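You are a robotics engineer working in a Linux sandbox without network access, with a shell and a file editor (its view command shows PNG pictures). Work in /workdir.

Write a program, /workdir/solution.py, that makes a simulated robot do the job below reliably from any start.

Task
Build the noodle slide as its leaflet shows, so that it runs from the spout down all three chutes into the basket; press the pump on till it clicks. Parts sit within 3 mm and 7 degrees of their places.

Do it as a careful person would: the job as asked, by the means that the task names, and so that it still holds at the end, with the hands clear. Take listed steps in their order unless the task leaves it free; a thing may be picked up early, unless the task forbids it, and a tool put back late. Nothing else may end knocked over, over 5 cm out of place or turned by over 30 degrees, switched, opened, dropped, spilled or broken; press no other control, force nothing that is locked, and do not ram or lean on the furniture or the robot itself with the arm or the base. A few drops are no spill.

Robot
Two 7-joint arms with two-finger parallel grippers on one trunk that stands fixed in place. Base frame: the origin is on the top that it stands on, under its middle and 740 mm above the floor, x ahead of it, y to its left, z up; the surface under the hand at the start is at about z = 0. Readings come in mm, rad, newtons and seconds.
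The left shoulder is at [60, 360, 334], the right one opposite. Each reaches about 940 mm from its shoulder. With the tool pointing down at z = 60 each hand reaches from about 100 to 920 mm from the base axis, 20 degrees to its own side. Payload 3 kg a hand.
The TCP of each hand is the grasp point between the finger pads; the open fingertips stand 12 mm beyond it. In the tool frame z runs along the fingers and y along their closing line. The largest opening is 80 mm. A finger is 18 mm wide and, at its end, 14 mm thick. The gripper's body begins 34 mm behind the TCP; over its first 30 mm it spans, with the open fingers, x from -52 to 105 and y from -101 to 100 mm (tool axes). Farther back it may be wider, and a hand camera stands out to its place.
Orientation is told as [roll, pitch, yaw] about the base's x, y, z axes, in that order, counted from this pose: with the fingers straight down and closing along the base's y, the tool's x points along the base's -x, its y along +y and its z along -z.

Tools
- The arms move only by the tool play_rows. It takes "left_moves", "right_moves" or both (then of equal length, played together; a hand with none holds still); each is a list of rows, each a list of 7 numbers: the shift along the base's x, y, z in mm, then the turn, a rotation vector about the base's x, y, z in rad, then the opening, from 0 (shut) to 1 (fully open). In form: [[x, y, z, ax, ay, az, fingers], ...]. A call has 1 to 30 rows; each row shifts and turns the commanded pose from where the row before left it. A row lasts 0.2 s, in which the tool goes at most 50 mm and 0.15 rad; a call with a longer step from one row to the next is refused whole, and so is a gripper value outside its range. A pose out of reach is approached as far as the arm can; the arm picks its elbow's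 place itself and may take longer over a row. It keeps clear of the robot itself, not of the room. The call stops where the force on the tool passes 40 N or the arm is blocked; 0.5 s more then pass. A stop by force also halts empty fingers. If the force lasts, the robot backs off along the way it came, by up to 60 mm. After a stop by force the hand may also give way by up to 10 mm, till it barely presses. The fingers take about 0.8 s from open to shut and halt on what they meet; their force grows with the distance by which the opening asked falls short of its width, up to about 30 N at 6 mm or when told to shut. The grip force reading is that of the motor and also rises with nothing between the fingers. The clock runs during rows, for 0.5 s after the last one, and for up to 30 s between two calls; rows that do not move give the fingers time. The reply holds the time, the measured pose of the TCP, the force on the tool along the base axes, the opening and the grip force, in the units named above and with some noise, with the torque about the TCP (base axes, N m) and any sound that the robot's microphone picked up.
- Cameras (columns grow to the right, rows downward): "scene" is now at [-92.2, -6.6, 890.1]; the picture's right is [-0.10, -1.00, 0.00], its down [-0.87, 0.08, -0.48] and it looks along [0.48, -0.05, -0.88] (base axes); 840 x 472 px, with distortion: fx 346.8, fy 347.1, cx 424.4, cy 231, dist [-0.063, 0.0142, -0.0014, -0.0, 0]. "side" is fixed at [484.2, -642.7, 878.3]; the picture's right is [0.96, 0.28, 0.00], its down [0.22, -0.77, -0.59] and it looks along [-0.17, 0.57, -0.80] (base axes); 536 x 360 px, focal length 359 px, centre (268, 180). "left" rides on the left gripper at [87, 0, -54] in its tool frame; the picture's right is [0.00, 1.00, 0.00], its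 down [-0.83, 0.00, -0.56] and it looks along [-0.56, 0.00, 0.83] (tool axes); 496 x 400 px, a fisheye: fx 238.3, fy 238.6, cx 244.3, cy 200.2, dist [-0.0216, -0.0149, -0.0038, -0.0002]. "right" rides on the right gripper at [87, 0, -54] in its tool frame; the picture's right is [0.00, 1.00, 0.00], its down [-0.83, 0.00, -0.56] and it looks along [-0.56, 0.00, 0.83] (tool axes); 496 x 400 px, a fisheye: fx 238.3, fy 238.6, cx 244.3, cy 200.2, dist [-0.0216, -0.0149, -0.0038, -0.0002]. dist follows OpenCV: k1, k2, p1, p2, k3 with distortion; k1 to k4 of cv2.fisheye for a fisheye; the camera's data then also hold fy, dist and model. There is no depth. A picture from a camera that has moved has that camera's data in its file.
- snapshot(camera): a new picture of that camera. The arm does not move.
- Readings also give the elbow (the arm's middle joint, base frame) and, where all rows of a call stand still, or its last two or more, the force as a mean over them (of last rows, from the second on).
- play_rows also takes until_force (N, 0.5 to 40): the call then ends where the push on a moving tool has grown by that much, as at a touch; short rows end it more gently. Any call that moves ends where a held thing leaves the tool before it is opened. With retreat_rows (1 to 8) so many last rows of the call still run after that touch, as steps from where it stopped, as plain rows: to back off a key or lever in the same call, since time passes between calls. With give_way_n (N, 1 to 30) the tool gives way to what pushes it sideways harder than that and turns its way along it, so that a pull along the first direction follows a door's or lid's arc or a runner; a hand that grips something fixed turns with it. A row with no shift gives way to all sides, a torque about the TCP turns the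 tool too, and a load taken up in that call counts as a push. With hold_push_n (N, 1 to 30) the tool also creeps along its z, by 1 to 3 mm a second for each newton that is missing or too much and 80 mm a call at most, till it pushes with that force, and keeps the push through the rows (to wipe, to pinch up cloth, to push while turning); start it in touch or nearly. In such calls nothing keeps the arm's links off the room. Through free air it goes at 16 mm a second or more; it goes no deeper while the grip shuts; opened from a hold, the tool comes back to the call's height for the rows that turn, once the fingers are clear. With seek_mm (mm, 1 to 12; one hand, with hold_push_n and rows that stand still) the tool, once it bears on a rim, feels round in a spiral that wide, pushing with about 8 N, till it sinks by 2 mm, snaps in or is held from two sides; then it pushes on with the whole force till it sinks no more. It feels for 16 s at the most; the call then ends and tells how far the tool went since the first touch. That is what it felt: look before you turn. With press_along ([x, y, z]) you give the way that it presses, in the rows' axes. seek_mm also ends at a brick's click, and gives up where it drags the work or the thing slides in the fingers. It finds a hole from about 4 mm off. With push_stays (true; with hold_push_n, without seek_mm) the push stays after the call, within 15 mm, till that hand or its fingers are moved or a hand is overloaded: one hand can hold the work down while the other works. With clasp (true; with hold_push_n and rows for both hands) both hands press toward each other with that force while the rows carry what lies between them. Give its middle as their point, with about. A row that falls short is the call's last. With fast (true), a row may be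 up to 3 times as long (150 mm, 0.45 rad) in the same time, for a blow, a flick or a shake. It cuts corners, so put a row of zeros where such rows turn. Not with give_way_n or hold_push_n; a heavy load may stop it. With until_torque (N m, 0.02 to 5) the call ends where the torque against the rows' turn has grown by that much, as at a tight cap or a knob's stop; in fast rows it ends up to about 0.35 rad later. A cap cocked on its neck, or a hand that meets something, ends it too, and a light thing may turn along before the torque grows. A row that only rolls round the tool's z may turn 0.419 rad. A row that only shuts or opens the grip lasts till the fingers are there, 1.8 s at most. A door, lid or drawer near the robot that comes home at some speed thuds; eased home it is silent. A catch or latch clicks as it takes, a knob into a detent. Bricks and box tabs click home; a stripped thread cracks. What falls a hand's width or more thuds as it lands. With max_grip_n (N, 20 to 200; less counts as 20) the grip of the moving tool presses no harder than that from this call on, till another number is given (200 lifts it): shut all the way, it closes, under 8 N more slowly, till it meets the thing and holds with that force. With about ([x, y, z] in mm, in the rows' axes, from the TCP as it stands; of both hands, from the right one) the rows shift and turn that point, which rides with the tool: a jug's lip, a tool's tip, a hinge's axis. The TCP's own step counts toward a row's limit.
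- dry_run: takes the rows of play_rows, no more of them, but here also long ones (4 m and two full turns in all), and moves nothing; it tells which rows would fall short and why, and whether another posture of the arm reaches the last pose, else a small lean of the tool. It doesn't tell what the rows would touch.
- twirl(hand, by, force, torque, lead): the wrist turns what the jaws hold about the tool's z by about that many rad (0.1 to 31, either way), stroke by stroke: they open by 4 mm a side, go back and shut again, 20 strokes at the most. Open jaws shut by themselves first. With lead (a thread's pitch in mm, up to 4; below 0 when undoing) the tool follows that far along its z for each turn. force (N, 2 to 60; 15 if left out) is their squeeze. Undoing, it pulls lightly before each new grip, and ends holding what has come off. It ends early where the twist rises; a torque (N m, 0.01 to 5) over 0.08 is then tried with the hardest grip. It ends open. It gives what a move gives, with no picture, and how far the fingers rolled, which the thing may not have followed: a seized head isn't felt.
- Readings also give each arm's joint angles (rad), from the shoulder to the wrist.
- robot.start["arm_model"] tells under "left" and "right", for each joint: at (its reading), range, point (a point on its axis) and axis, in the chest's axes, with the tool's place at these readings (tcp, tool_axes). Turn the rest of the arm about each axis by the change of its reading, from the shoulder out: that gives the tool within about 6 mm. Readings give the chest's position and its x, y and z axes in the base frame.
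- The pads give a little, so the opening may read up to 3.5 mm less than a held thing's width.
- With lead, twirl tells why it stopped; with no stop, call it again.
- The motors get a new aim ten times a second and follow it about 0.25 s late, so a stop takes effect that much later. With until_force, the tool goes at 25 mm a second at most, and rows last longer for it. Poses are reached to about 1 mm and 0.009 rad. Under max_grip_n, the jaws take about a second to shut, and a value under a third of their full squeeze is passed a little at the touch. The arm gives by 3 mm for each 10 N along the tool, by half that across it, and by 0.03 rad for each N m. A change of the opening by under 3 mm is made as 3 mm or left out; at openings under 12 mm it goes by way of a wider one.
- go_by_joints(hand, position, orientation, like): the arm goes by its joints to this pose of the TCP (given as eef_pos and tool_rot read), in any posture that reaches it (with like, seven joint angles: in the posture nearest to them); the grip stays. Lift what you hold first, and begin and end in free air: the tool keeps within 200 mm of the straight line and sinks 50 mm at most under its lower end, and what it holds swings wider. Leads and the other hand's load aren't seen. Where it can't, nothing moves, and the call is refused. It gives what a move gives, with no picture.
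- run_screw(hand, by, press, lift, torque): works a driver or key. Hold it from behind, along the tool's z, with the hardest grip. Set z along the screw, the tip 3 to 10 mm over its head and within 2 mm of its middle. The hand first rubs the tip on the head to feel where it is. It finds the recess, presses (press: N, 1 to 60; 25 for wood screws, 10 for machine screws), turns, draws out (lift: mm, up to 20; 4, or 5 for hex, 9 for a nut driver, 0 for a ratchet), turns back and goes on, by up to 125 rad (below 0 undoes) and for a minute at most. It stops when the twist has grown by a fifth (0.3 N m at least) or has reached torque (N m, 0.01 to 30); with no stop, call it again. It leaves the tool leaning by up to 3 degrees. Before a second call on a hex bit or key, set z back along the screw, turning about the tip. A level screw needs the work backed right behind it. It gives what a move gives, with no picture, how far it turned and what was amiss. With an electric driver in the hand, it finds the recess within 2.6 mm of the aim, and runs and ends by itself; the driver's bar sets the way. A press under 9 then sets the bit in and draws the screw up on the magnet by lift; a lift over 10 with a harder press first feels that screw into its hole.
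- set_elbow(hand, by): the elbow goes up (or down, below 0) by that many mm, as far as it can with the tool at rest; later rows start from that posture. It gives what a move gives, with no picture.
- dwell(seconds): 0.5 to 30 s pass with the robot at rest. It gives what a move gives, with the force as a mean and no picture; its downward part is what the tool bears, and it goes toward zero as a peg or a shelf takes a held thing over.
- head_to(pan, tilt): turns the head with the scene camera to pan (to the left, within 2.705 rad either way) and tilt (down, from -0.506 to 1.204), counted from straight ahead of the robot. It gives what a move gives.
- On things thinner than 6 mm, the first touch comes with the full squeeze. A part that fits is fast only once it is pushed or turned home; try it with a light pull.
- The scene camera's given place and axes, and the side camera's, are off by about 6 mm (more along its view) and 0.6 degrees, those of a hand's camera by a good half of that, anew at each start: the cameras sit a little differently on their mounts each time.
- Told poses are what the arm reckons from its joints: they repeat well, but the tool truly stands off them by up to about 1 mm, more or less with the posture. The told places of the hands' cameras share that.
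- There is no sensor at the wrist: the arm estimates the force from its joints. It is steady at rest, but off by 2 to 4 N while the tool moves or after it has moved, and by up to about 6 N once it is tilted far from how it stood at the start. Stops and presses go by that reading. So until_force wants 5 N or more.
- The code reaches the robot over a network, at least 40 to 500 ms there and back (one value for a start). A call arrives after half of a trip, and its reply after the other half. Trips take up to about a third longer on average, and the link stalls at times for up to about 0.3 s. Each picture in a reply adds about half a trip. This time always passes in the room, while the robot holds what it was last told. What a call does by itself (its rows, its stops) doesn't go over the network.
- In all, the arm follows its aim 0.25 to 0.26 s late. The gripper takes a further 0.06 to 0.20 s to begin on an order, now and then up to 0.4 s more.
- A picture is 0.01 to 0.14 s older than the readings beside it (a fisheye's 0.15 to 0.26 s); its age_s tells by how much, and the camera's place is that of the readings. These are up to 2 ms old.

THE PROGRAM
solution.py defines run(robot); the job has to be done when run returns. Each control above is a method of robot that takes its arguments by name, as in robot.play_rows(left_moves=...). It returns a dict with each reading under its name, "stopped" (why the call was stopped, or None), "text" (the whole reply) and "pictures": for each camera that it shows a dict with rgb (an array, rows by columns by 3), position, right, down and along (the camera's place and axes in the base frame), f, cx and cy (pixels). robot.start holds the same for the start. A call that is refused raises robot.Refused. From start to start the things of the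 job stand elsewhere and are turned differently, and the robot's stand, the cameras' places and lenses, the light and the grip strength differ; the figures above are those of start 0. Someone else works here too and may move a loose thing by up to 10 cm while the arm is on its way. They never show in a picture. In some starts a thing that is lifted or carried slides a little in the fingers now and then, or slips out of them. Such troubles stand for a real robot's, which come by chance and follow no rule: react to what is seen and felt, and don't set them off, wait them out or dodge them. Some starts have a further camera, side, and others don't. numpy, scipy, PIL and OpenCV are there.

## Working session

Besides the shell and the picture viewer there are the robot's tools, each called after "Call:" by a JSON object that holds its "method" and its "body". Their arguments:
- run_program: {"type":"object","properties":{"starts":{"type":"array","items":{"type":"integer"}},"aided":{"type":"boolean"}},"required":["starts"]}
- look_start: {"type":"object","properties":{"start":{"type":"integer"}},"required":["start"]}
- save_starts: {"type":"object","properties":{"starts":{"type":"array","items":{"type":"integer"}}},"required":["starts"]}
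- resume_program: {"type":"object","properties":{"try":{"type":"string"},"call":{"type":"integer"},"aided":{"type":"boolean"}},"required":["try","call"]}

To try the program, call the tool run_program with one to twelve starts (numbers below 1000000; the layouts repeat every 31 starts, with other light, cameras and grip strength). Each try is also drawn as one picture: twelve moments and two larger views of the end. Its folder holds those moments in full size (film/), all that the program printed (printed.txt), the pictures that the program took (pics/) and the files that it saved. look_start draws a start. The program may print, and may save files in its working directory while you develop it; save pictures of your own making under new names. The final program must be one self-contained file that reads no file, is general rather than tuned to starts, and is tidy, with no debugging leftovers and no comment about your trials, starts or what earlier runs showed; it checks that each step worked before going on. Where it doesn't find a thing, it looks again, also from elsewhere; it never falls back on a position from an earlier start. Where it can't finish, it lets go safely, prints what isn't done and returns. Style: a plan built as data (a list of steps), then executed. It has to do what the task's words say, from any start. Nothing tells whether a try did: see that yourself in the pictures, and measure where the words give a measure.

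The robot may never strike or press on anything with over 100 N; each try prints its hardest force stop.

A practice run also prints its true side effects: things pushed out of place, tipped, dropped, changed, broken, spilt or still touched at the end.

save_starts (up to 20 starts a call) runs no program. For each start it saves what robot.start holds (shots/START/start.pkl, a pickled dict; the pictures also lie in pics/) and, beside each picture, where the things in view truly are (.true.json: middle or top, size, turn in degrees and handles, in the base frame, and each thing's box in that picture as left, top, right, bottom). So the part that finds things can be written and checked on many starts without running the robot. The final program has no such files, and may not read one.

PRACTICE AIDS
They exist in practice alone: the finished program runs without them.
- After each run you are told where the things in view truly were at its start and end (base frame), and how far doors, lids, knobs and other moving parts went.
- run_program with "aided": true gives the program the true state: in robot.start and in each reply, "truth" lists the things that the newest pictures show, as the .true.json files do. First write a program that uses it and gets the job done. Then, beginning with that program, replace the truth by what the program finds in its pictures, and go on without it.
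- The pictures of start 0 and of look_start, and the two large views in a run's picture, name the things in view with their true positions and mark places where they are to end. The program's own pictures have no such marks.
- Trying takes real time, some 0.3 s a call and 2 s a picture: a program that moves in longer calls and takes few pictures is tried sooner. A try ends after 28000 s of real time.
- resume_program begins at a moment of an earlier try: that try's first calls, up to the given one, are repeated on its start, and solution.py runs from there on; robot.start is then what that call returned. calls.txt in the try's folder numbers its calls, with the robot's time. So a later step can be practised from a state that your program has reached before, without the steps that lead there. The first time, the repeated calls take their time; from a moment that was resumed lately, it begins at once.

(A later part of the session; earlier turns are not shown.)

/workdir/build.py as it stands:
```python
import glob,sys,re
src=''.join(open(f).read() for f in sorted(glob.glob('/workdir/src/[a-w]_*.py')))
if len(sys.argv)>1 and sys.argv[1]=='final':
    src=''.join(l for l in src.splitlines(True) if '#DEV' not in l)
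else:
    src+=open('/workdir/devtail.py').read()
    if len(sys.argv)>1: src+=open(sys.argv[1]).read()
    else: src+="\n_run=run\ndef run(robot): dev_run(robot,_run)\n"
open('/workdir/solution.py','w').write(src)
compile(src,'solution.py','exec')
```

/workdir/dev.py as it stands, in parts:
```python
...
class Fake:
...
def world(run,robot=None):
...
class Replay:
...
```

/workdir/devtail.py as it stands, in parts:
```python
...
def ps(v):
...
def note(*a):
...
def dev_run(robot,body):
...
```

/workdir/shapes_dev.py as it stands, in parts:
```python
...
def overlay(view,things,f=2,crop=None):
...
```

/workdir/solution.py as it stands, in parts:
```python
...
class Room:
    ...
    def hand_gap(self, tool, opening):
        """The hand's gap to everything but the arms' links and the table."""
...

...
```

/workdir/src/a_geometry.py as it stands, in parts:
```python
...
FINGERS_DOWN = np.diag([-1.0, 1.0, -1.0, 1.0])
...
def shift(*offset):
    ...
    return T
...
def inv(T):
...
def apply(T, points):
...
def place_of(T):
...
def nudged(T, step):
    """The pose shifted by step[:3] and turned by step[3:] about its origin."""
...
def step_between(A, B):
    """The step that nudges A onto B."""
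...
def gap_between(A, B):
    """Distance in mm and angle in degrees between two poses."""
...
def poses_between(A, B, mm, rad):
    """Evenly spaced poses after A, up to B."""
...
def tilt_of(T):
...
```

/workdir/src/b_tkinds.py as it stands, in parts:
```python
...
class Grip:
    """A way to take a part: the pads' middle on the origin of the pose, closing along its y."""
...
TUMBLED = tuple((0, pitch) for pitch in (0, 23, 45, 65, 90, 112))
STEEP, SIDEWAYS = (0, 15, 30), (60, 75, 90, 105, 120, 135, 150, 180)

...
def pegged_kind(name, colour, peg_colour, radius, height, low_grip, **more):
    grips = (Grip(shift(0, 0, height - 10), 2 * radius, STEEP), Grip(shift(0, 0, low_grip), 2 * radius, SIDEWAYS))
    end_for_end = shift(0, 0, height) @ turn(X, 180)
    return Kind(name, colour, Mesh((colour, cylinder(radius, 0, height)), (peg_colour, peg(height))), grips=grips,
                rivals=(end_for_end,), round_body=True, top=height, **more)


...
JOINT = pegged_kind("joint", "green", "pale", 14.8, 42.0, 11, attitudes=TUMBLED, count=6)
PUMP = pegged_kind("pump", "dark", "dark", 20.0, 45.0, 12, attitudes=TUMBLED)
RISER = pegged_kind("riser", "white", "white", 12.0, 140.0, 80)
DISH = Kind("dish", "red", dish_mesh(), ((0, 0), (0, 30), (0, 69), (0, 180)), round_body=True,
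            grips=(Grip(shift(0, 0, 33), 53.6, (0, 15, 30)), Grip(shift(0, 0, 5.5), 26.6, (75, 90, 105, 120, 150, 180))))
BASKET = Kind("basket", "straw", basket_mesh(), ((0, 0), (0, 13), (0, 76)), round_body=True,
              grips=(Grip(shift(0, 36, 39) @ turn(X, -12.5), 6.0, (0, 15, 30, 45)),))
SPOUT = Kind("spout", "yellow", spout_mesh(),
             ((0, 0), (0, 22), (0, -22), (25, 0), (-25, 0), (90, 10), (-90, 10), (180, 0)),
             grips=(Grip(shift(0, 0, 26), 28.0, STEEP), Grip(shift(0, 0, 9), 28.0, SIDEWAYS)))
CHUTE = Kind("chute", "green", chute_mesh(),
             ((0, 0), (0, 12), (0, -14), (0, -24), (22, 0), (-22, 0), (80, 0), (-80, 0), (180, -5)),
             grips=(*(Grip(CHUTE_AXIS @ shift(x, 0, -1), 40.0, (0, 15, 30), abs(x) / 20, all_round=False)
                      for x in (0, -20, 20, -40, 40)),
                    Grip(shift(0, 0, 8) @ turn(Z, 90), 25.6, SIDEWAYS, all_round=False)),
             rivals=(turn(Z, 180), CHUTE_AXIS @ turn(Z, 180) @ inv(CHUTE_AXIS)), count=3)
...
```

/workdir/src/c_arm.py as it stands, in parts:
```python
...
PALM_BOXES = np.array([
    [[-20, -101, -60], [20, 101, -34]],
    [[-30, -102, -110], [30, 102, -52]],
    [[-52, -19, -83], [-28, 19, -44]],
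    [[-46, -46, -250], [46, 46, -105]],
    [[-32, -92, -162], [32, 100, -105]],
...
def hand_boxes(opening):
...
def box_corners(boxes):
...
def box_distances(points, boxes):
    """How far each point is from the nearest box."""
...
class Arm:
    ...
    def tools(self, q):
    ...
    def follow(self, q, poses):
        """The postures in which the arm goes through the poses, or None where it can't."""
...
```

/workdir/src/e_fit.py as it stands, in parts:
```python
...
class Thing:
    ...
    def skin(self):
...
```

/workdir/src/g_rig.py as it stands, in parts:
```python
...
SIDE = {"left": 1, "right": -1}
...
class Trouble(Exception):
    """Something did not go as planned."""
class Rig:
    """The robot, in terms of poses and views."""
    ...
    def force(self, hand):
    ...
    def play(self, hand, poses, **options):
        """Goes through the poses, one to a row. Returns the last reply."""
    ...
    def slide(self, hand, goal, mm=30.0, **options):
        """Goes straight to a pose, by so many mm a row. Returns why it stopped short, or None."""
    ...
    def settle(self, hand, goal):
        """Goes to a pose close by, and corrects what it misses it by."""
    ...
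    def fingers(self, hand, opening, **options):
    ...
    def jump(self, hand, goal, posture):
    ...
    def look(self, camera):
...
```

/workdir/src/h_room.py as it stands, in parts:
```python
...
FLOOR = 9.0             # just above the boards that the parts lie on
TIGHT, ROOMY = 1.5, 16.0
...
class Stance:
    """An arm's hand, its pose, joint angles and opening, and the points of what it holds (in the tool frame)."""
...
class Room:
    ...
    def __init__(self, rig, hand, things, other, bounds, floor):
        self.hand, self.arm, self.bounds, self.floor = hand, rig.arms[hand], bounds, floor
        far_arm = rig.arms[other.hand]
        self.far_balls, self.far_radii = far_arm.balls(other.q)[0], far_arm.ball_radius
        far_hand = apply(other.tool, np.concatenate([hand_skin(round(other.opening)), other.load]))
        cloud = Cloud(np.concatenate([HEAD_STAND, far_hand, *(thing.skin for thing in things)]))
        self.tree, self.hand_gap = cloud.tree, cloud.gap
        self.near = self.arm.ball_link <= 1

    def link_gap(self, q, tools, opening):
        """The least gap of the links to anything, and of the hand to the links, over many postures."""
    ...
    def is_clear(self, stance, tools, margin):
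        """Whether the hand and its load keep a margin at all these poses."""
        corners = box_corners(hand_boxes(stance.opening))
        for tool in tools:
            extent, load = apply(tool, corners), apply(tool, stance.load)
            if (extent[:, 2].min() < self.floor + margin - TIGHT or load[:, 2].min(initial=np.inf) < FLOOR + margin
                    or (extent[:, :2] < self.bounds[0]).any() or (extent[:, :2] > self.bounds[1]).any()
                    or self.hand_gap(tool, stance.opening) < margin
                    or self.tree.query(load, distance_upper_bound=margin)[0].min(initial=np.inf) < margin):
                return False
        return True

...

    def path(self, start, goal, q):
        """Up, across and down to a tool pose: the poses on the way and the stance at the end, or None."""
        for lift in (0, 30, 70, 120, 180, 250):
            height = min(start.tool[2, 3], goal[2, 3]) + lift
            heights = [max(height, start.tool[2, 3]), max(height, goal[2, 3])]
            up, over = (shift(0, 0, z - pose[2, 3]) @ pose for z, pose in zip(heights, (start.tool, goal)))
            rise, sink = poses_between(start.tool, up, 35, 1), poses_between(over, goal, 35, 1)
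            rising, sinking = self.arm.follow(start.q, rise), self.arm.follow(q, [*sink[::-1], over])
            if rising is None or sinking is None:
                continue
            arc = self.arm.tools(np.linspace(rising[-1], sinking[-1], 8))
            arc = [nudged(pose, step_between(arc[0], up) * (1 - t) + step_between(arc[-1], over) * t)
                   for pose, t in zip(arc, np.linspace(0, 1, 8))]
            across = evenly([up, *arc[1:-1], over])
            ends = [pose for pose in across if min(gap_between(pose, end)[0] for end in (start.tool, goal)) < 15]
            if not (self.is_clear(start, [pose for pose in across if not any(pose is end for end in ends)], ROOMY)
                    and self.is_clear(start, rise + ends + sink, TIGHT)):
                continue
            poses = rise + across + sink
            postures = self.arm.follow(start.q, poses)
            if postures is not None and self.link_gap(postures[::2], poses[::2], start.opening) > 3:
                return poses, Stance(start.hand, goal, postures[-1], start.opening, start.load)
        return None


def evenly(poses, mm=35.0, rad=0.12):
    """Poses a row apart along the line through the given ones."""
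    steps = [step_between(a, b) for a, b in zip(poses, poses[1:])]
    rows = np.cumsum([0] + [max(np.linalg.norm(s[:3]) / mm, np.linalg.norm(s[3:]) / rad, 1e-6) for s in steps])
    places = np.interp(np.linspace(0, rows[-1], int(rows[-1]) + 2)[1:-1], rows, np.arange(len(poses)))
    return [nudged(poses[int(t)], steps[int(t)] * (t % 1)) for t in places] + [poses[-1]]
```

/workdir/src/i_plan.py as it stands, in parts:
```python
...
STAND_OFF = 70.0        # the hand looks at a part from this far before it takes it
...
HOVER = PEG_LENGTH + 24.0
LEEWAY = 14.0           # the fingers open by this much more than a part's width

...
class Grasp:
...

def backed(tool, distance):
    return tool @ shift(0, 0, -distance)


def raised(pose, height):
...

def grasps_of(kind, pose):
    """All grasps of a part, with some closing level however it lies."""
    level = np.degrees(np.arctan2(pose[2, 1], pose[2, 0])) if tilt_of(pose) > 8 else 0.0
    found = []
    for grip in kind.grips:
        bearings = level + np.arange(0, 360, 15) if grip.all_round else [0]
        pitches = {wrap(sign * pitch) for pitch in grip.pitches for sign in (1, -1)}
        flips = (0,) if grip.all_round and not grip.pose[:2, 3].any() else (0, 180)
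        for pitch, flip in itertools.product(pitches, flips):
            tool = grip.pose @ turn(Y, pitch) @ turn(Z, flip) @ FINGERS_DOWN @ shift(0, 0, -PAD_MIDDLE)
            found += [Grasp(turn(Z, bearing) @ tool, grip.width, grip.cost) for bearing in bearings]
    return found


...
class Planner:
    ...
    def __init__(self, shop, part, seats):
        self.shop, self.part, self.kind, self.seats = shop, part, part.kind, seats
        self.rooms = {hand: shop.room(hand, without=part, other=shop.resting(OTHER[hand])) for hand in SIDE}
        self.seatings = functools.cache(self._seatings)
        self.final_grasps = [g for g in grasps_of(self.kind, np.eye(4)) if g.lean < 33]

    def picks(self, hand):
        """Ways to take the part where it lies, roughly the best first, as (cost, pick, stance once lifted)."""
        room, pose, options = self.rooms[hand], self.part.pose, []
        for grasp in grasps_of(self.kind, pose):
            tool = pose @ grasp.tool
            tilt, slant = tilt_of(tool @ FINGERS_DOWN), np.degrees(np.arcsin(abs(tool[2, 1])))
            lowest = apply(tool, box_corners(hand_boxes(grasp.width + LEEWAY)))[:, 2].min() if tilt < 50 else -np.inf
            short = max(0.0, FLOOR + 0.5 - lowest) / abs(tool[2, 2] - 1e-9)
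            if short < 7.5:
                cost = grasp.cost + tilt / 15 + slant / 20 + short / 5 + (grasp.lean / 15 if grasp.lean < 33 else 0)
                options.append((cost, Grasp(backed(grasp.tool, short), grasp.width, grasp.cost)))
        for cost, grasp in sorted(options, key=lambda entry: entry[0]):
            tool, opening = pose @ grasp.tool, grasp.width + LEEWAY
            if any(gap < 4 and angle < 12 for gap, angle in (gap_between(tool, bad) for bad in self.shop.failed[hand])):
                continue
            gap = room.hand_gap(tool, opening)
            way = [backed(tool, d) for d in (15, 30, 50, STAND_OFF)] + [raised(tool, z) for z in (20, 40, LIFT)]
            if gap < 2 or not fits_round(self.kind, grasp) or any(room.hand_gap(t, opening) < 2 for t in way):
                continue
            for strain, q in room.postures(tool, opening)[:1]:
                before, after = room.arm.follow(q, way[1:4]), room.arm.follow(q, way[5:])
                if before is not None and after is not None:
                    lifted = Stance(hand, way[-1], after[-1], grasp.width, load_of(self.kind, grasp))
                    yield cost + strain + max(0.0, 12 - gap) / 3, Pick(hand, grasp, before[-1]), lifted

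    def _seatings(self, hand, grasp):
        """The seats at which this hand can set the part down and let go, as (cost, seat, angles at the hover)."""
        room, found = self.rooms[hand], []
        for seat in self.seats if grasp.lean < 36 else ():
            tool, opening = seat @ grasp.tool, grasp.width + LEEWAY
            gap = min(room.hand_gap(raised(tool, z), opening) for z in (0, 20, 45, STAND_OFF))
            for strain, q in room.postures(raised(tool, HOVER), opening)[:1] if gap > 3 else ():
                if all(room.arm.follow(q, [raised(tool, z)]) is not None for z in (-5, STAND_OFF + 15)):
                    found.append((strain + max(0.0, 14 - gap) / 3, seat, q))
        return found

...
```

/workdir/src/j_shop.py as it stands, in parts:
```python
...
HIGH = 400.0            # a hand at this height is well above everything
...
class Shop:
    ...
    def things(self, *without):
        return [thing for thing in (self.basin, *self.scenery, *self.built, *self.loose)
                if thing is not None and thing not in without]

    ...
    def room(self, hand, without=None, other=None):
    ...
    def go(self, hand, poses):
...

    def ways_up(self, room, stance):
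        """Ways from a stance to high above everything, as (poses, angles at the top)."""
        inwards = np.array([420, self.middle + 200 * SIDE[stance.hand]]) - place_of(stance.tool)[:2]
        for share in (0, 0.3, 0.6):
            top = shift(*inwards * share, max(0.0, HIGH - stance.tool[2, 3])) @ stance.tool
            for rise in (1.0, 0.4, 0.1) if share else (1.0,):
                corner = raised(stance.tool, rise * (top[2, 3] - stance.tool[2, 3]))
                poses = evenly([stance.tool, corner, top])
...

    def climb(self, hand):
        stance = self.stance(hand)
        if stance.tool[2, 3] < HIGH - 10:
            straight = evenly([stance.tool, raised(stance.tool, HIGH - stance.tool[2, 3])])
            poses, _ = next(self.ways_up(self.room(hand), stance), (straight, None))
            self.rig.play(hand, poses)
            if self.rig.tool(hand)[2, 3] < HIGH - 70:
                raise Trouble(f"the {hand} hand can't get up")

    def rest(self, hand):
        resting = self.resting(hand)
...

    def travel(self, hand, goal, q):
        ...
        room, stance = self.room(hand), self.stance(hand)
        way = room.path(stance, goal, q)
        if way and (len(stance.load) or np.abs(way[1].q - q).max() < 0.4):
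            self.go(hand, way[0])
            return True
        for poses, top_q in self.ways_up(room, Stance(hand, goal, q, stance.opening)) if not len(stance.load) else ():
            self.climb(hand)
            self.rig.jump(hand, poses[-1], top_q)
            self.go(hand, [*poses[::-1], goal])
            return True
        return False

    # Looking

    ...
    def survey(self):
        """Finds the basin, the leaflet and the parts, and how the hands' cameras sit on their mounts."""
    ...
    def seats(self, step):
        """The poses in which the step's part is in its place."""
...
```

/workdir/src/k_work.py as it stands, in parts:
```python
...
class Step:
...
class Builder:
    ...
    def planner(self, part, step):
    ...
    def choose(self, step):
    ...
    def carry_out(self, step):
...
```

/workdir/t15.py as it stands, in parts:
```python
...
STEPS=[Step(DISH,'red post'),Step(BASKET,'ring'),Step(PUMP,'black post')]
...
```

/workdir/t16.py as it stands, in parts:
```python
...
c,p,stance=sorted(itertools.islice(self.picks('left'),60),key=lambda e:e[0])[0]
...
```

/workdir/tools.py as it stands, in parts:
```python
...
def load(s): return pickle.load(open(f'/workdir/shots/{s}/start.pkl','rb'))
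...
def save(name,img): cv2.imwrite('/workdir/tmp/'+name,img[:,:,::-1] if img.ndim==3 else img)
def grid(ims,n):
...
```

```bash
cd /workdir && export OMP_NUM_THREADS=1 && cat >> t16.py <<'E'
def why(self,q,tools,opening):
    balls, radii = self.arm.balls(q), self.arm.ball_radius
    moving = self.arm.ball_link > 1
    centres, sizes = balls[:, moving], radii[moving]
    d,i=self.tree.query(centres, distance_upper_bound=100);k=np.unravel_index((d-sizes).argmin(),d.shape)
    print('things',(d-sizes).min(),k,self.tree.data[min(i[k],len(self.tree.data)-1)],'far',(np.linalg.norm(centres[:, :, None] - self.far_balls, axis=3) - sizes[:, None] - self.far_radii).min() - 10)
    for tool, own in zip(tools, balls):
        others = apply(inv(tool), np.concatenate([own[self.near], self.far_balls]))
        g=(box_distances(others, hand_boxes(opening)) - np.concatenate([radii[self.near], self.far_radii]))-10;print(round(g.min()),g.argmin()-self.near.sum(),end='; ')
R=self.rooms[giver];P=poses_between(stance.tool,raised(stance.tool,250),35,1);why(R,R.arm.follow(stance.q,P),P,30)
print(R.far_balls[:12].round())
E
python t16.py | tail -14
```

```text
  250 True False -28.263712563943866
things inf (np.int64(0), np.int64(0)) [460.88 429.05  36.25] far 7.3592976763841875
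1 7; -1 7; -16 7; -15 7; -8 7; -1 7; 7 7; 16 7; [[  60. -360.   54.]
 [  60. -360.  114.]
 [  60. -360.  174.]
 [  60. -360.  234.]
 [  55. -379.  334.]
 [  40. -432.  334.]
 [  66. -341.  334.]
 [  80. -288.  334.]
 [ -10. -340.  417.]
 [ -48. -329.  462.]
 [ -84. -319.  504.]
 [-116. -310.  541.]]
```

```bash
cd /workdir && export OMP_NUM_THREADS=1 && python - <<'E'
p='src/h_room.py';s=open(p).read()
a=s.index("    def path(");b=s.index("def evenly(")
s=s[:a]+'''    def ascent(self, stance, height):
        """Up to a height, if need be slanting towards the middle: the poses and the angles at the top, or None."""
        rise = max(0.0, height - stance.tool[2, 3])
        for share, straight in ((0, rise), (0.3, 0.4 * rise), (0.3, 0), (0.6, 0.4 * rise), (0.6, 0)):
            corner = raised(stance.tool, straight)
            top = shift(*(self.middle - place_of(stance.tool)[:2]) * share, rise) @ stance.tool
            first, second = evenly([stance.tool, corner]), evenly([corner, top]) if share else []
            postures = self.arm.follow(stance.q, first + second)
            if (postures is not None and self.link_gap(postures, first + second, stance.opening) > 0
                    and self.is_clear(stance, first, TIGHT) and self.is_clear(stance, second[1:], ROOMY / 2)):
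                return first + second, postures[-1]
        return None

    def path(self, start, goal, q):
        """Up, across and down to a tool pose: the poses on the way and the stance at the end, or None."""
        end = Stance(start.hand, goal, q, start.opening, start.load)
        for lift in (0, 30, 70, 120, 180, 250):
            height = min(start.tool[2, 3], goal[2, 3]) + lift
            rising = self.ascent(start, height)
            sinking = rising and self.ascent(end, height)
            if not sinking:
                continue
            up, over = rising[0][-1], sinking[0][-1]
            arc = self.arm.tools(np.linspace(rising[1], sinking[1], 8))
            arc = [nudged(pose, step_between(arc[0], up) * (1 - t) + step_between(arc[-1], over) * t)
                   for pose, t in zip(arc, np.linspace(0, 1, 8))]
            across = evenly(arc)
            near = [min(gap_between(pose, tool)[0] for tool in (start.tool, goal)) < 15 for pose in across]
            if all(self.is_clear(start, [pose], TIGHT if close else ROOMY) for pose, close in zip(across, near)):
                poses = rising[0] + across + sinking[0][-2::-1] + [goal]
                postures = self.arm.follow(start.q, poses)
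                if postures is not None and self.link_gap(postures[::2], poses[::2], start.opening) > 0:
                    return poses, Stance(start.hand, goal, postures[-1], start.opening, start.load)
        return None


def raised(pose, height):
    return shift(0, 0, height) @ pose


def backed(tool, distance):
    return tool @ shift(0, 0, -distance)


'''+s[b:]
s=s.replace("        far_arm = rig.arms[other.hand]\n","        self.middle = np.array([420, bounds[:, 1].mean() + 100 * SIDE[hand]])\n        far_arm = rig.arms[other.hand]\n")
# the floor test belongs to the palm; fingertips may go lower where they take a part
s=s.replace("extent[:, 2].min() < self.floor + margin - TIGHT or load[:, 2].min(initial=np.inf) < FLOOR + margin","min(extent[:, 2].min(), load[:, 2].min(initial=np.inf)) < self.floor + margin")
open(p,'w').write(s)

p='src/i_plan.py';s=open(p).read()
a=s.index("def backed(");b=s.index("def grasps_of(")
s=s[:a]+s[b:]
a=s.index("        room, pose, options = self.rooms[hand]");b=s.index("        for cost, grasp in sorted(options")
s=s[:a]+'''        room, pose, options = self.rooms[hand], self.part.pose, []
        ground = np.clip(self.part.skin[:, 2].min(), 0, FLOOR) + 2
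        for grasp in grasps_of(self.kind, pose):
            tool = pose @ grasp.tool
            tilt, slant = tilt_of(tool @ FINGERS_DOWN), np.degrees(np.arcsin(min(1.0, abs(tool[2, 1]))))
            if tilt > 62:
                continue
            heights = apply(tool, box_corners(hand_boxes(grasp.width + LEEWAY)))[:, 2]
            short = max(0.0, ground - heights.min(), FLOOR + 2 - heights[:8 * len(PALM_BOXES)].min()) / -tool[2, 2]
            if short < 5:
                cost = grasp.cost + tilt / 15 + slant / 20 + short / 3 + (grasp.lean / 15 if grasp.lean < MOST_LEAN else 0)
                options.append((cost, Grasp(backed(grasp.tool, short), grasp.width, grasp.cost)))
'''+s[b:]
s=s.replace("for seat in self.seats if grasp.lean < 36 else ():","for seat in self.seats if grasp.lean < MOST_LEAN + 8 else ():")
s=s.replace("LEEWAY = 14.0 ","MOST_LEAN = 47.0        # a part is set down with the hand leaning by up to this many degrees\nLEEWAY = 14.0 ")
s=s.replace("if g.lean < 33]","if g.lean < MOST_LEAN]")
s=s.replace("            gap = min(room.hand_gap(raised(tool, z), opening) for z in (0, 20, 45, STAND_OFF))","            gap = min(room.hand_gap(raised(tool, z), opening) for z in (0, 20, 45, STAND_OFF))\n            gap = min(gap, apply(tool, box_corners(PALM_BOXES))[:, 2].min() - FLOOR)")
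open(p,'w').write(s)

p='src/b_tkinds.py';s=open(p).read()
s=s.replace("STEEP, SIDEWAYS = (0, 15, 30),","STEEP, SIDEWAYS = (0, 15, 30, 45),")
s=s.replace("""    grips = (Grip(shift(0, 0, height - 10), 2 * radius, STEEP), Grip(shift(0, 0, low_grip), 2 * radius, SIDEWAYS))""",
"""    grips = (Grip(shift(0, 0, height - 10), 2 * radius, STEEP), Grip(shift(0, 0, low_grip), 2 * radius, SIDEWAYS),
             Grip(shift(0, 0, height - 10), 2 * radius, SIDEWAYS[:4], 3.0))""")
open(p,'w').write(s)

p='src/j_shop.py';s=open(p).read()
a=s.index("    def ways_up(");b=s.index("    def rest(")
s=s[:a]+'''    def climb(self, hand):
        stance = self.stance(hand)
        if stance.tool[2, 3] < HIGH - 10:
            way = self.room(hand).ascent(stance, HIGH)
            self.rig.play(hand, way[0] if way else evenly([stance.tool, raised(stance.tool, HIGH - stance.tool[2, 3])]))
            if self.rig.tool(hand)[2, 3] < HIGH - 70:
                raise Trouble(f"the {hand} hand can't get up")

'''+s[b:]
a=s.index("        way = room.path(stance, goal, q)");b=s.index("    # Looking")
s=s[:a]+'''        way = room.path(stance, goal, q)
        if not len(stance.load) and (way is None or np.abs(way[1].q - q).max() > 0.4):
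            above = room.ascent(Stance(hand, goal, q, stance.opening), HIGH)
            if above:
                self.climb(hand)
                self.rig.jump(hand, above[0][-1], above[1])
                way = [*above[0][::-1], goal], None
        if way:
            self.go(hand, way[0])
        return way is not None

'''+s[b:]
open(p,'w').write(s)
E
cat > t13.py <<'E'
from t15 import *
for r in eval(sys.argv[1]):
    shop=world(r);B=Builder(shop);line=str(r)
    for st in STEPS:
        t0=time.process_time()
        try:
            part,pick=B.choose(st);pl=B.planner(part,st)
            line+=' %s:%s%.0f/%.0f'%(st.kind.name[:2],pick.hand[0],tilt_of(part.pose@pick.grasp.tool@FINGERS_DOWN),pick.grasp.lean)
        except Trouble as e:
            line+=' %s:FAIL'%st.kind.name[:2];part=[p for p in shop.loose if p.kind is st.kind][0]
        dt=time.process_time()-t0
        if dt>6: line+='(%.0fs)'%dt
        shop.loose.remove(part);part.pose=shop.seats(st)[0];shop.stacks[st.site].append(part)
    print(line,flush=True)
E
(timeout 550 python t13.py "[30,0,3,6,9]" > tmp/o1 2>&1 &  timeout 550 python t13.py "[14,18,21,23,24]" > tmp/o2 2>&1; wait); cat tmp/o1 tmp/o2
```

```text
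30 di:r0/0 ba:r12/12 pu:r16/75 jo:l0/0 ch:r5/5 jo:l0/0 jo:l0/0 ch:r5/5 jo:l15/15 jo:l30/30 jo:l15/105 ch:l5/5 ri:r0/0 sp:l0/0
0 di:l0/0 ba:r12/12 pu:r15/90 jo:l0/0 ch:r5/5 jo:l0/0 jo:r15/15 ch:l5/5 jo:l15/15 jo:r15/15 jo:l17/105 ch:FAIL ri:r0/0 sp:l15/15
3 di:r0/0 ba:r13/12 pu:l21/105 jo:l0/0 ch:r5/5 jo:l0/0 jo:r15/15 ch:r5/5 jo:r15/15 jo:r14/75 jo:FAIL ch:l5/5 ri:r0/0 sp:FAIL
6 di:l17/90 ba:r12/12 pu:l0/90 jo:r0/0 ch:r5/5 jo:l0/0 jo:l37/105 ch:r25/25 jo:r14/75 jo:l13/105 jo:l14/105 ch:l5/5 ri:r0/0 sp:l25/0
9 di:r0/0 ba:r8/12 pu:l15/90 jo:l0/0 ch:l10/10 jo:r0/0 jo:l15/15(6s) ch:r35/35 jo:l48/105 jo:r13/75 jo:l16/105 ch:l10/10 ri:r0/0 sp:l0/0
14 di:l0/0 ba:r12/12 pu:l1/90 jo:l0/0 ch:r5/5 jo:l0/0 jo:r15/15 ch:l5/5 jo:l0/0 jo:l15/15 jo:r48/105 ch:l18/5 ri:r0/0 sp:l0/0
18 di:r0/0 ba:r12/12(7s) pu:l2/90 jo:r0/0 ch:l25/25 jo:r0/0 jo:r15/15 ch:l10/10 jo:l0/0 jo:r16/105 jo:FAIL ch:l5/5 ri:l0/0 sp:l0/0
21 di:r4/75 ba:r13/12 pu:l0/90 jo:l0/0 ch:r5/5 jo:r0/0 jo:r0/0 ch:l5/5 jo:l15/15 jo:l15/105 jo:r13/105 ch:FAIL ri:r0/0 sp:r0/0
23 di:r0/0 ba:r13/12 pu:l15/105 jo:l15/15 ch:r10/10 jo:r15/15 jo:l0/0 ch:l10/10 jo:l17/105 jo:l17/105 jo:r14/75 ch:FAIL ri:l0/0 sp:l0/0
24 di:l0/0 ba:r13/12 pu:r30/60 jo:r0/0 ch:l5/5 jo:l48/105 jo:r43/45 ch:l10/10 jo:l16/105 jo:FAIL jo:l15/105 ch:l10/10 ri:l0/0 sp:l0/0
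```

```bash
cd /workdir && export OMP_NUM_THREADS=1 && cat > src/l_job.py <<'E'


# ---------------------------------------------------------------------------
# The job, in the leaflet's order
# ---------------------------------------------------------------------------

PLAN = [
    Step(DISH, "red post"),
    Step(BASKET, "ring"),
    Step(PUMP, "black post", clicks=True),
    Step(JOINT, "first green post"),
    Step(CHUTE, "first green post", headings=(180,)),
    *[Step(JOINT, "second green post")] * 2,
    Step(CHUTE, "second green post", headings=(-90,)),
    *[Step(JOINT, "third green post")] * 3,
    Step(CHUTE, "third green post", headings=(0,)),
    Step(RISER, "black post"),
    Step(SPOUT, "black post", headings=(0,)),
]
E
cat > e_1.py <<'E'
def body(robot):
    shop=Shop(Rig(robot));shop.survey();B=Builder(shop)
    pickle.dump(([(t.kind.name,t.pose) for t in shop.things()],shop.rig.mounts),open('world.pkl','wb'))
    for st in (PLAN[1],PLAN[3],PLAN[5],PLAN[6],PLAN[4],PLAN[2]):
        note('STEP',st.kind.name,st.site)
        B.carry_out(st)
def run(robot): dev_run(robot,body)
E
python build.py e_1.py
```

```text
(no output)
```

Call:
{"method": "run_program", "body": {"starts": [5]}}

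```text
start 5: the program ran to its end; ended at 233 s after 111 calls; force stops 0; side effects: none; picture: runs/010_start5/film.png
truly, at the start (base frame, mm): noodle slide basin middle [323.0, 93.0, 25.0], turned -85.0 degrees; bamboo joint middle [205.0, -315.0, 36.0], turned -16.0 degrees; bamboo chute middle [229.0, 399.0, 32.0], turned -110.0 degrees; bamboo joint middle [219.0, -218.0, 36.0], turned 19.0 degrees; bamboo joint middle [373.0, -130.0, 36.0], turned 88.0 degrees; bamboo chute middle [342.0, 378.0, 32.0], turned -83.0 degrees; bamboo joint middle [265.0, -338.0, 36.0], turned -68.0 degrees; bamboo joint middle [211.0, -104.0, 36.0], turned -70.0 degrees; bamboo joint middle [273.0, -272.0, 36.0], turned -15.0 degrees; bamboo chute middle [479.0, 401.0, 32.0], turned -90.0 degrees; noodle basket middle [481.0, -157.0, 33.0], turned 2.0 degrees; spring onion dish middle [461.0, -243.0, 25.0], turned -95.0 degrees; riser pipe middle [465.0, -305.0, 85.0], turned -90.0 degrees; water spout middle [315.0, 533.0, 26.0], turned 174.0 degrees; water pump middle [339.0, -342.0, 28.0], turned 30.0 degrees; noodle slide leaflet middle [650.0, 48.0, 133.0], turned -94.0 degrees
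truly, at the end (base frame, mm): noodle slide basin middle [323.0, 93.0, 25.0], turned -85.0 degrees; bamboo joint middle [205.0, -315.0, 36.0], turned -16.0 degrees; bamboo chute middle [229.0, 399.0, 32.0], turned -110.0 degrees; bamboo joint middle [306.0, -237.0, 23.0], turned -129.0 degrees; bamboo joint middle [256.0, 49.0, 64.0], turned 94.0 degrees; bamboo chute middle [342.0, 378.0, 32.0], turned -83.0 degrees; bamboo joint middle [265.0, -338.0, 36.0], turned -68.0 degrees; bamboo joint middle [211.0, -104.0, 36.0], turned -70.0 degrees; bamboo joint middle [273.0, -272.0, 36.0], turned -15.0 degrees; bamboo chute middle [479.0, 401.0, 32.0], turned -90.0 degrees; noodle basket middle [255.0, 163.0, 29.0], turned 80.0 degrees; spring onion dish middle [461.0, -243.0, 25.0], turned -95.0 degrees; riser pipe middle [465.0, -305.0, 85.0], turned -90.0 degrees; water spout middle [315.0, 533.0, 26.0], turned 174.0 degrees; water pump middle [337.0, -338.0, 28.0], turned 115.0 degrees; bamboo joint board middle [355.0, -215.0, 11.0], turned -90.0 degrees
Traceback (most recent call last):
  File "solution.py", line 1767, in dev_run
    try: body(rec)
         ~~~~^^^^^
  File "solution.py", line 1776, in body
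    B.carry_out(st)
    ~~~~~~~~~~~^^^^
  File "solution.py", line 1712, in carry_out
    self.take(step)
    ~~~~~~~~~^^^^^^
  File "solution.py", line 1627, in take
    self.shop.sight_loose(part, self.rig.look(hand))
    ~~~~~~~~~~~~~~~~~~~~~^^^^^^^^^^^^^^^^^^^^^^^^^^^
  File "solution.py", line 1549, in sight_loose
    raise Trouble(f"the {part.kind.name} is not where it was")
<run_path>.Trouble: the joint is not where it was
calls 111 pics 28 cpu 23 clock [232.4]
```

```bash
cd /workdir && cat runs/010_start5/notes.txt | head -50
```

```text
53 basin (323.4 93.1 -0.0 y-84.8 t0.0) 0.34 <0.0 0.0 0.0|0.0 0.0 0.0> <3.9 -1.0 8.6|-0.2 -0.1 0.3> <-1.7 0.6 1.4|-0.0 0.4 0.1>
67 basin (323.4 93.1 -0.0 y-84.8 t0.0) 0.33 <0.0 0.0 0.0|0.0 0.0 0.0> <4.2 -1.3 8.9|-0.2 -0.1 0.3> <-1.7 0.6 1.2|-0.0 0.4 0.1>
67 basket (480.3 -155.2 7.1 y-71.9 t5.6) 0.29
67 dish (460.6 -241.6 8.4 y-2.8 t2.4) 0.26
67 pump (312.6 -353.0 28.5 y25.4 t90.7) 0.42
67 spout (333.2 530.8 7.8 y173.3 t1.0) 0.38
67 chute (342.8 377.7 8.0 y-83.6 t0.4) 0.40
67 chute (229.9 397.6 8.8 y-109.7 t0.6) 0.41
67 chute (480.4 400.3 8.2 y-89.8 t0.7) 0.38
67 joint (206.5 -314.0 7.4 y164.0 t0.3) 0.39
67 joint (220.3 -217.2 7.6 y-159.1 t0.2) 0.39
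67 joint (266.3 -337.1 7.8 y-70.2 t1.0) 0.38
67 joint (274.1 -271.1 7.5 y-10.5 t0.6) 0.40
67 joint (373.9 -129.1 7.9 y176.6 t0.3) 0.37
67 joint (211.8 -102.5 5.4 y-98.5 t11.3) 0.24
67 riser (465.7 -304.1 8.7 y-0.2 t0.4) 0.28
67 STEP basket ring
67 pick right (480.3 -155.2 7.1 y-71.9 t5.6) (447.8 -158.4 52.2 y92.9 t7.4) 12.50
70    loose seen <0.8 1.0 2.2|4.3 -3.2 0.3> 0.27
70 basket (481.0 -154.5 6.7 y-73.2 t5.5) 0.26
74    gripped basket 5.00 <0.3 -2.7 -2.3|0.5 -0.0 -0.2> [1.3 -1.5 4.8]
76    held seen <-1.6 -0.9 1.5|1.2 -0.8 0.7> 0.23
76 deliver right (250.5 127.6 50.1 y171.0 t11.9)
78    held seen <1.4 -0.2 -1.2|-0.5 0.7 0.3> 0.19
78    basin seen <-1.9 -0.4 -0.1|0.0 0.1 -0.0> 0.32
84    lowered -0.49 <0.0 0.3 0.7|0.5 -0.3 -0.0> [-3.3 -2.2 4.6]
87    basin seen <-0.2 -0.3 0.1|-0.0 -0.0 0.1> 0.36
87    placed <0.7 -0.3 1.1|0.5 0.6 -0.6> 0.31
87 STEP joint first green post
87 pick right (373.9 -129.1 7.9 y176.6 t0.3) (374.0 -129.0 42.9 y41.6 t0.3) 0.00
90    loose seen <-0.2 -0.1 0.8|-0.5 0.5 0.6> 0.34
90 joint (373.9 -129.1 8.2 y176.7 t0.2) 0.35
94    gripped joint 30.10 <-0.5 0.3 -0.6|0.3 0.1 -0.2> [0.4 -2.5 0.3]
96    held seen <-0.3 0.1 0.2|0.4 -0.3 -1.4> 0.40
96 deliver right (256.3 51.6 71.7 y49.2 t0.3)
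98    held seen <-0.1 -0.1 0.1|-0.0 -0.2 0.1> 0.38
98    basin seen <1.4 2.4 -0.6|0.0 -0.0 -0.2> 0.20
102    stop: stopped in row 8 (right hand): the force on the tool changed by as much as was asked; the 
102    lowered 12.10 <0.0 0.4 -12.1|-0.2 0.1 -0.2> [0.1 0.1 1.8]
105    basin seen <-0.4 -0.9 0.1|-0.1 -0.0 0.2> 0.29
105    placed <0.3 0.1 0.5|-0.4 0.3 -0.4> 0.33
105 STEP joint second green post
107 pick left (220.3 -217.2 7.6 y-159.1 t0.2) (220.4 -217.3 42.6 y-24.1 t0.2) 0.00
111    loose seen <4.4 -1.8 -0.5|-3.2 -5.3 3.8> 0.00
Traceback (most recent call last):
  File "solution.py", line 1767, in dev_run
    try: body(rec)
         ~~~~^^^^^
  File "solution.py", line 1776, in body
    B.carry_out(st)
```

View /workdir/runs/010_start5/film.png

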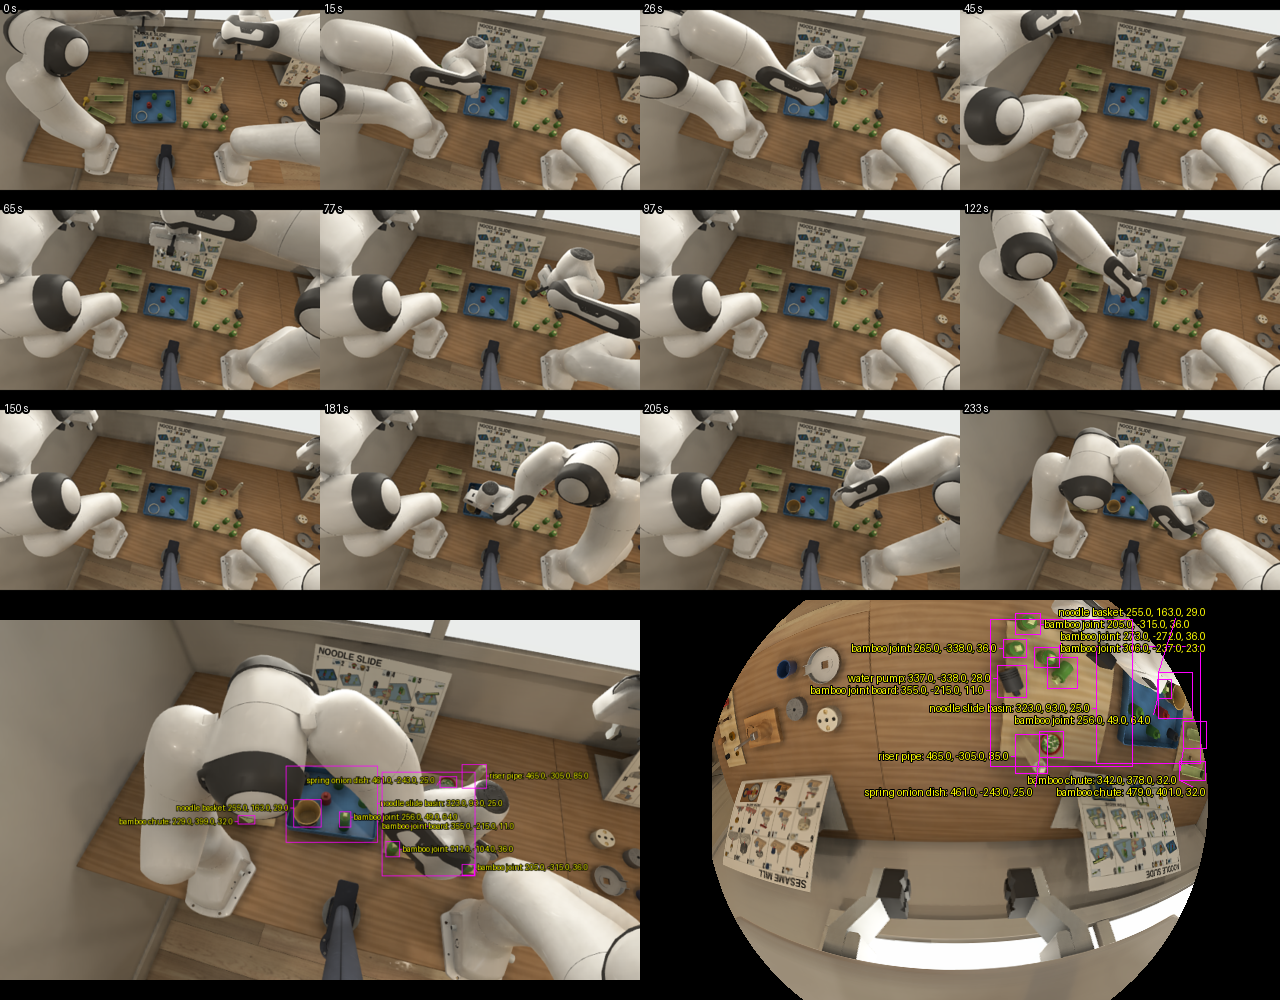

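```bash
cd /workdir && export OMP_NUM_THREADS=1 && cat >> dev.py <<'E'
def logviews(run,mounts=None):
    """call number -> view"""
    R=Replay(run);rig=Rig(Fake());rig.state=dict(R.start);V={};REC[0]=None
    if mounts: rig.mounts=mounts
    for i,(n,k,rep) in enumerate(R.log,1):
        if n=='snapshot':
            rig.robot.pic=rep['pictures'][k['camera']];V[i]=v=rig.look(k['camera']);v.cam=k['camera'];v.state=dict(rig.state);v.age=rig.robot.pic['age_s']
            v.tool=rig.tool(v.cam) if v.cam in SIDE else None
        elif not isinstance(rep,str) and n!='dry_run': rig.state.update(rep)
    return V
E
python - <<'E'
from dev import *
from shapes_dev import overlay
shop=world('010_start5');V=logviews('010_start5',shop.rig.mounts)
print(list(V))
save('a.png',grid([overlay(V[i],[shop.basin],2)[:, 80:-80] for i in (78,98,105)]+[up(V[111].rgb.astype('u1'),2)[::-1,::-1][:, 80:-80]],2))
E
```

```text
[6, 10, 12, 16, 18, 22, 24, 28, 33, 35, 39, 43, 45, 49, 51, 56, 58, 63, 65, 70, 76, 78, 87, 90, 96, 98, 105, 111]
```

View /workdir/tmp/a.png

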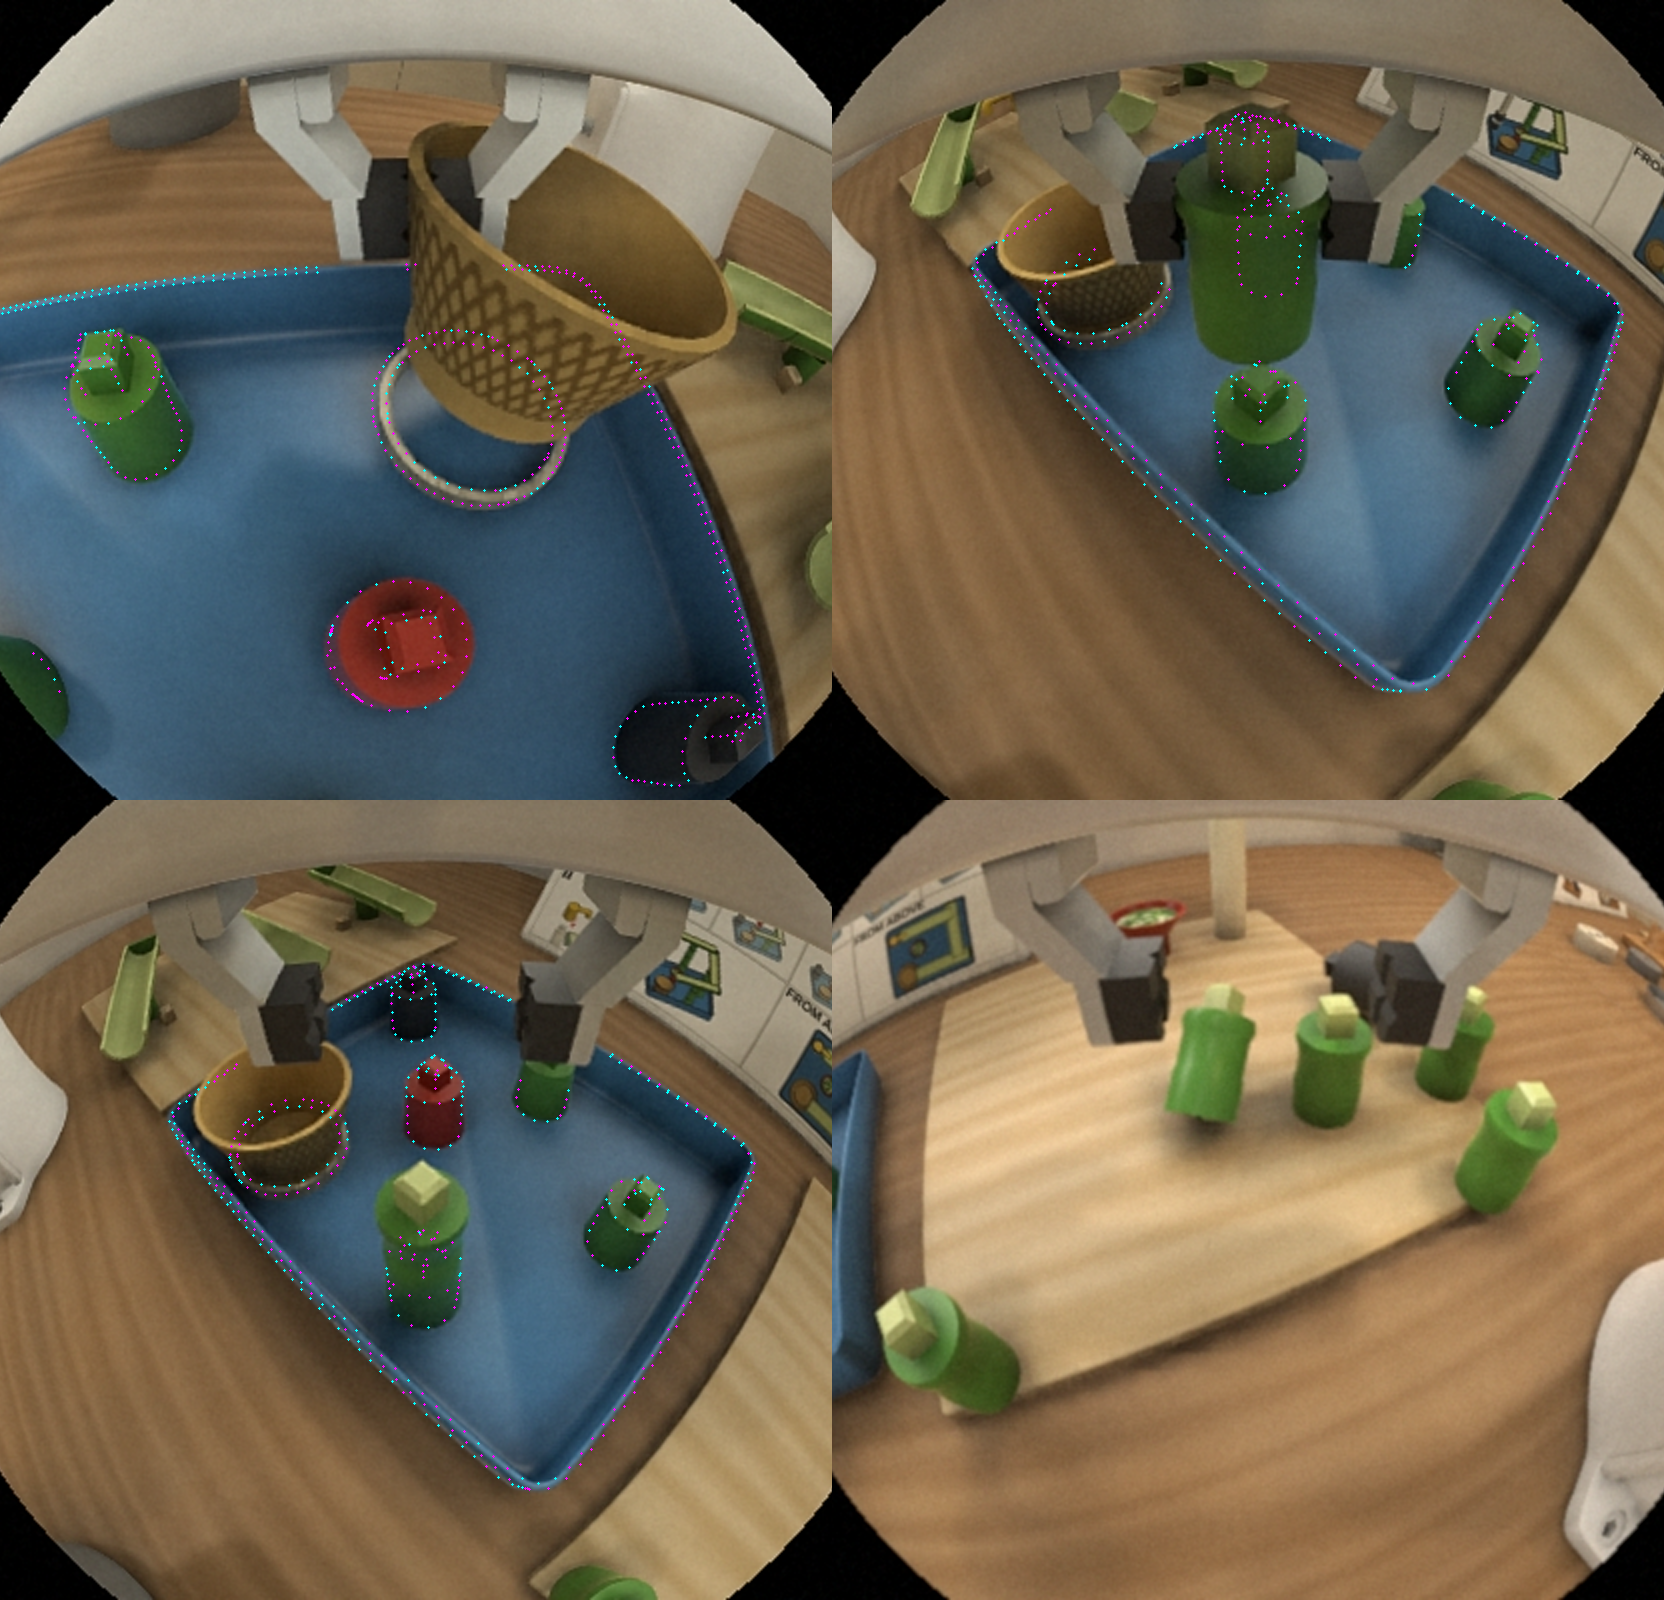

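```bash
cd /workdir && export OMP_NUM_THREADS=1 && python - <<'E'
p='src/j_shop.py';s=open(p).read()
s=s.replace("for thing in (self.basin, *self.scenery, *self.built, *self.loose)\n","for thing in (self.basin, *self.scenery, *self.built, *self.loose, self.hold and self.hold.part)\n")
open(p,'w').write(s)
E
cat > e_2.py <<'E'
VERBOSE=True
def resumed(robot):
    S=pickle.load(open('/workdir/shots/0/start.pkl','rb'))
    robot.start={**S,**robot.start};return Rig(robot)
def body(robot):
    global VERBOSE
    rig=resumed(robot);h='right';VERBOSE=False
    T=rig.tool(h);rig.fingers(h,44);rig.slide(h,raised(T,-12),3);rig.fingers(h,0);T0=rig.tool(h)
    def rep(tag,r,t0):
        print(tag,ps(step_between(T0,rig.tool(h))*[1,1,1,57,57,57]),'F',ps(rig.force(h)),'Tz',r[h+'_wrist_torque'][2],'dt %.0f'%(r['time']-t0),(r['stopped'] or '')[:150])
    def wig(amp,step):
        seq=np.r_[np.arange(step,amp+.01,step),np.arange(amp-step,-amp-.01,-step),np.arange(-amp+step,.01,step)]
        return [nudged(rig.tool(h),np.r_[0,0,0,0,0,np.radians(a)]) for a in seq]
    for strat in 'ABCD':
        for e in ((0,0,0),(1.2,0,0),(2.2,0,0),(0,0,3),(0,0,6),(1,1,4)):
            rig.slide(h,raised(rig.tool(h),20),5)
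            rig.settle(h,nudged(T0,np.r_[e[0],e[1],16,0,0,np.radians(e[2])]));t0=rig.state['time'];T=rig.tool(h)
            if strat=='A': r=rig.play(h,[T]*15,hold_push_n=8)
            if strat=='B': r=rig.play(h,[T]*15,hold_push_n=8,give_way_n=2)
            if strat=='C': r=rig.play(h,[T]*2+wig(7,1),hold_push_n=6)
            if strat=='D': r=rig.play(h,[T]*5,hold_push_n=8,seek_mm=3)
            rep(strat+str(e),r,t0)
            if strat=='D' and e[0]==2.2: print(r['text'][:400],list(r)[:8])
        rig.slide(h,raised(rig.tool(h),20),5);rig.settle(h,raised(T0,16));rig.play(h,[rig.tool(h)]*10,hold_push_n=6)
        rig.fingers(h,44);rig.settle(h,T0);rig.fingers(h,0)
def run(robot): dev_run(robot,body)
E
python build.py e_2.py
```

```text
(no output)
```

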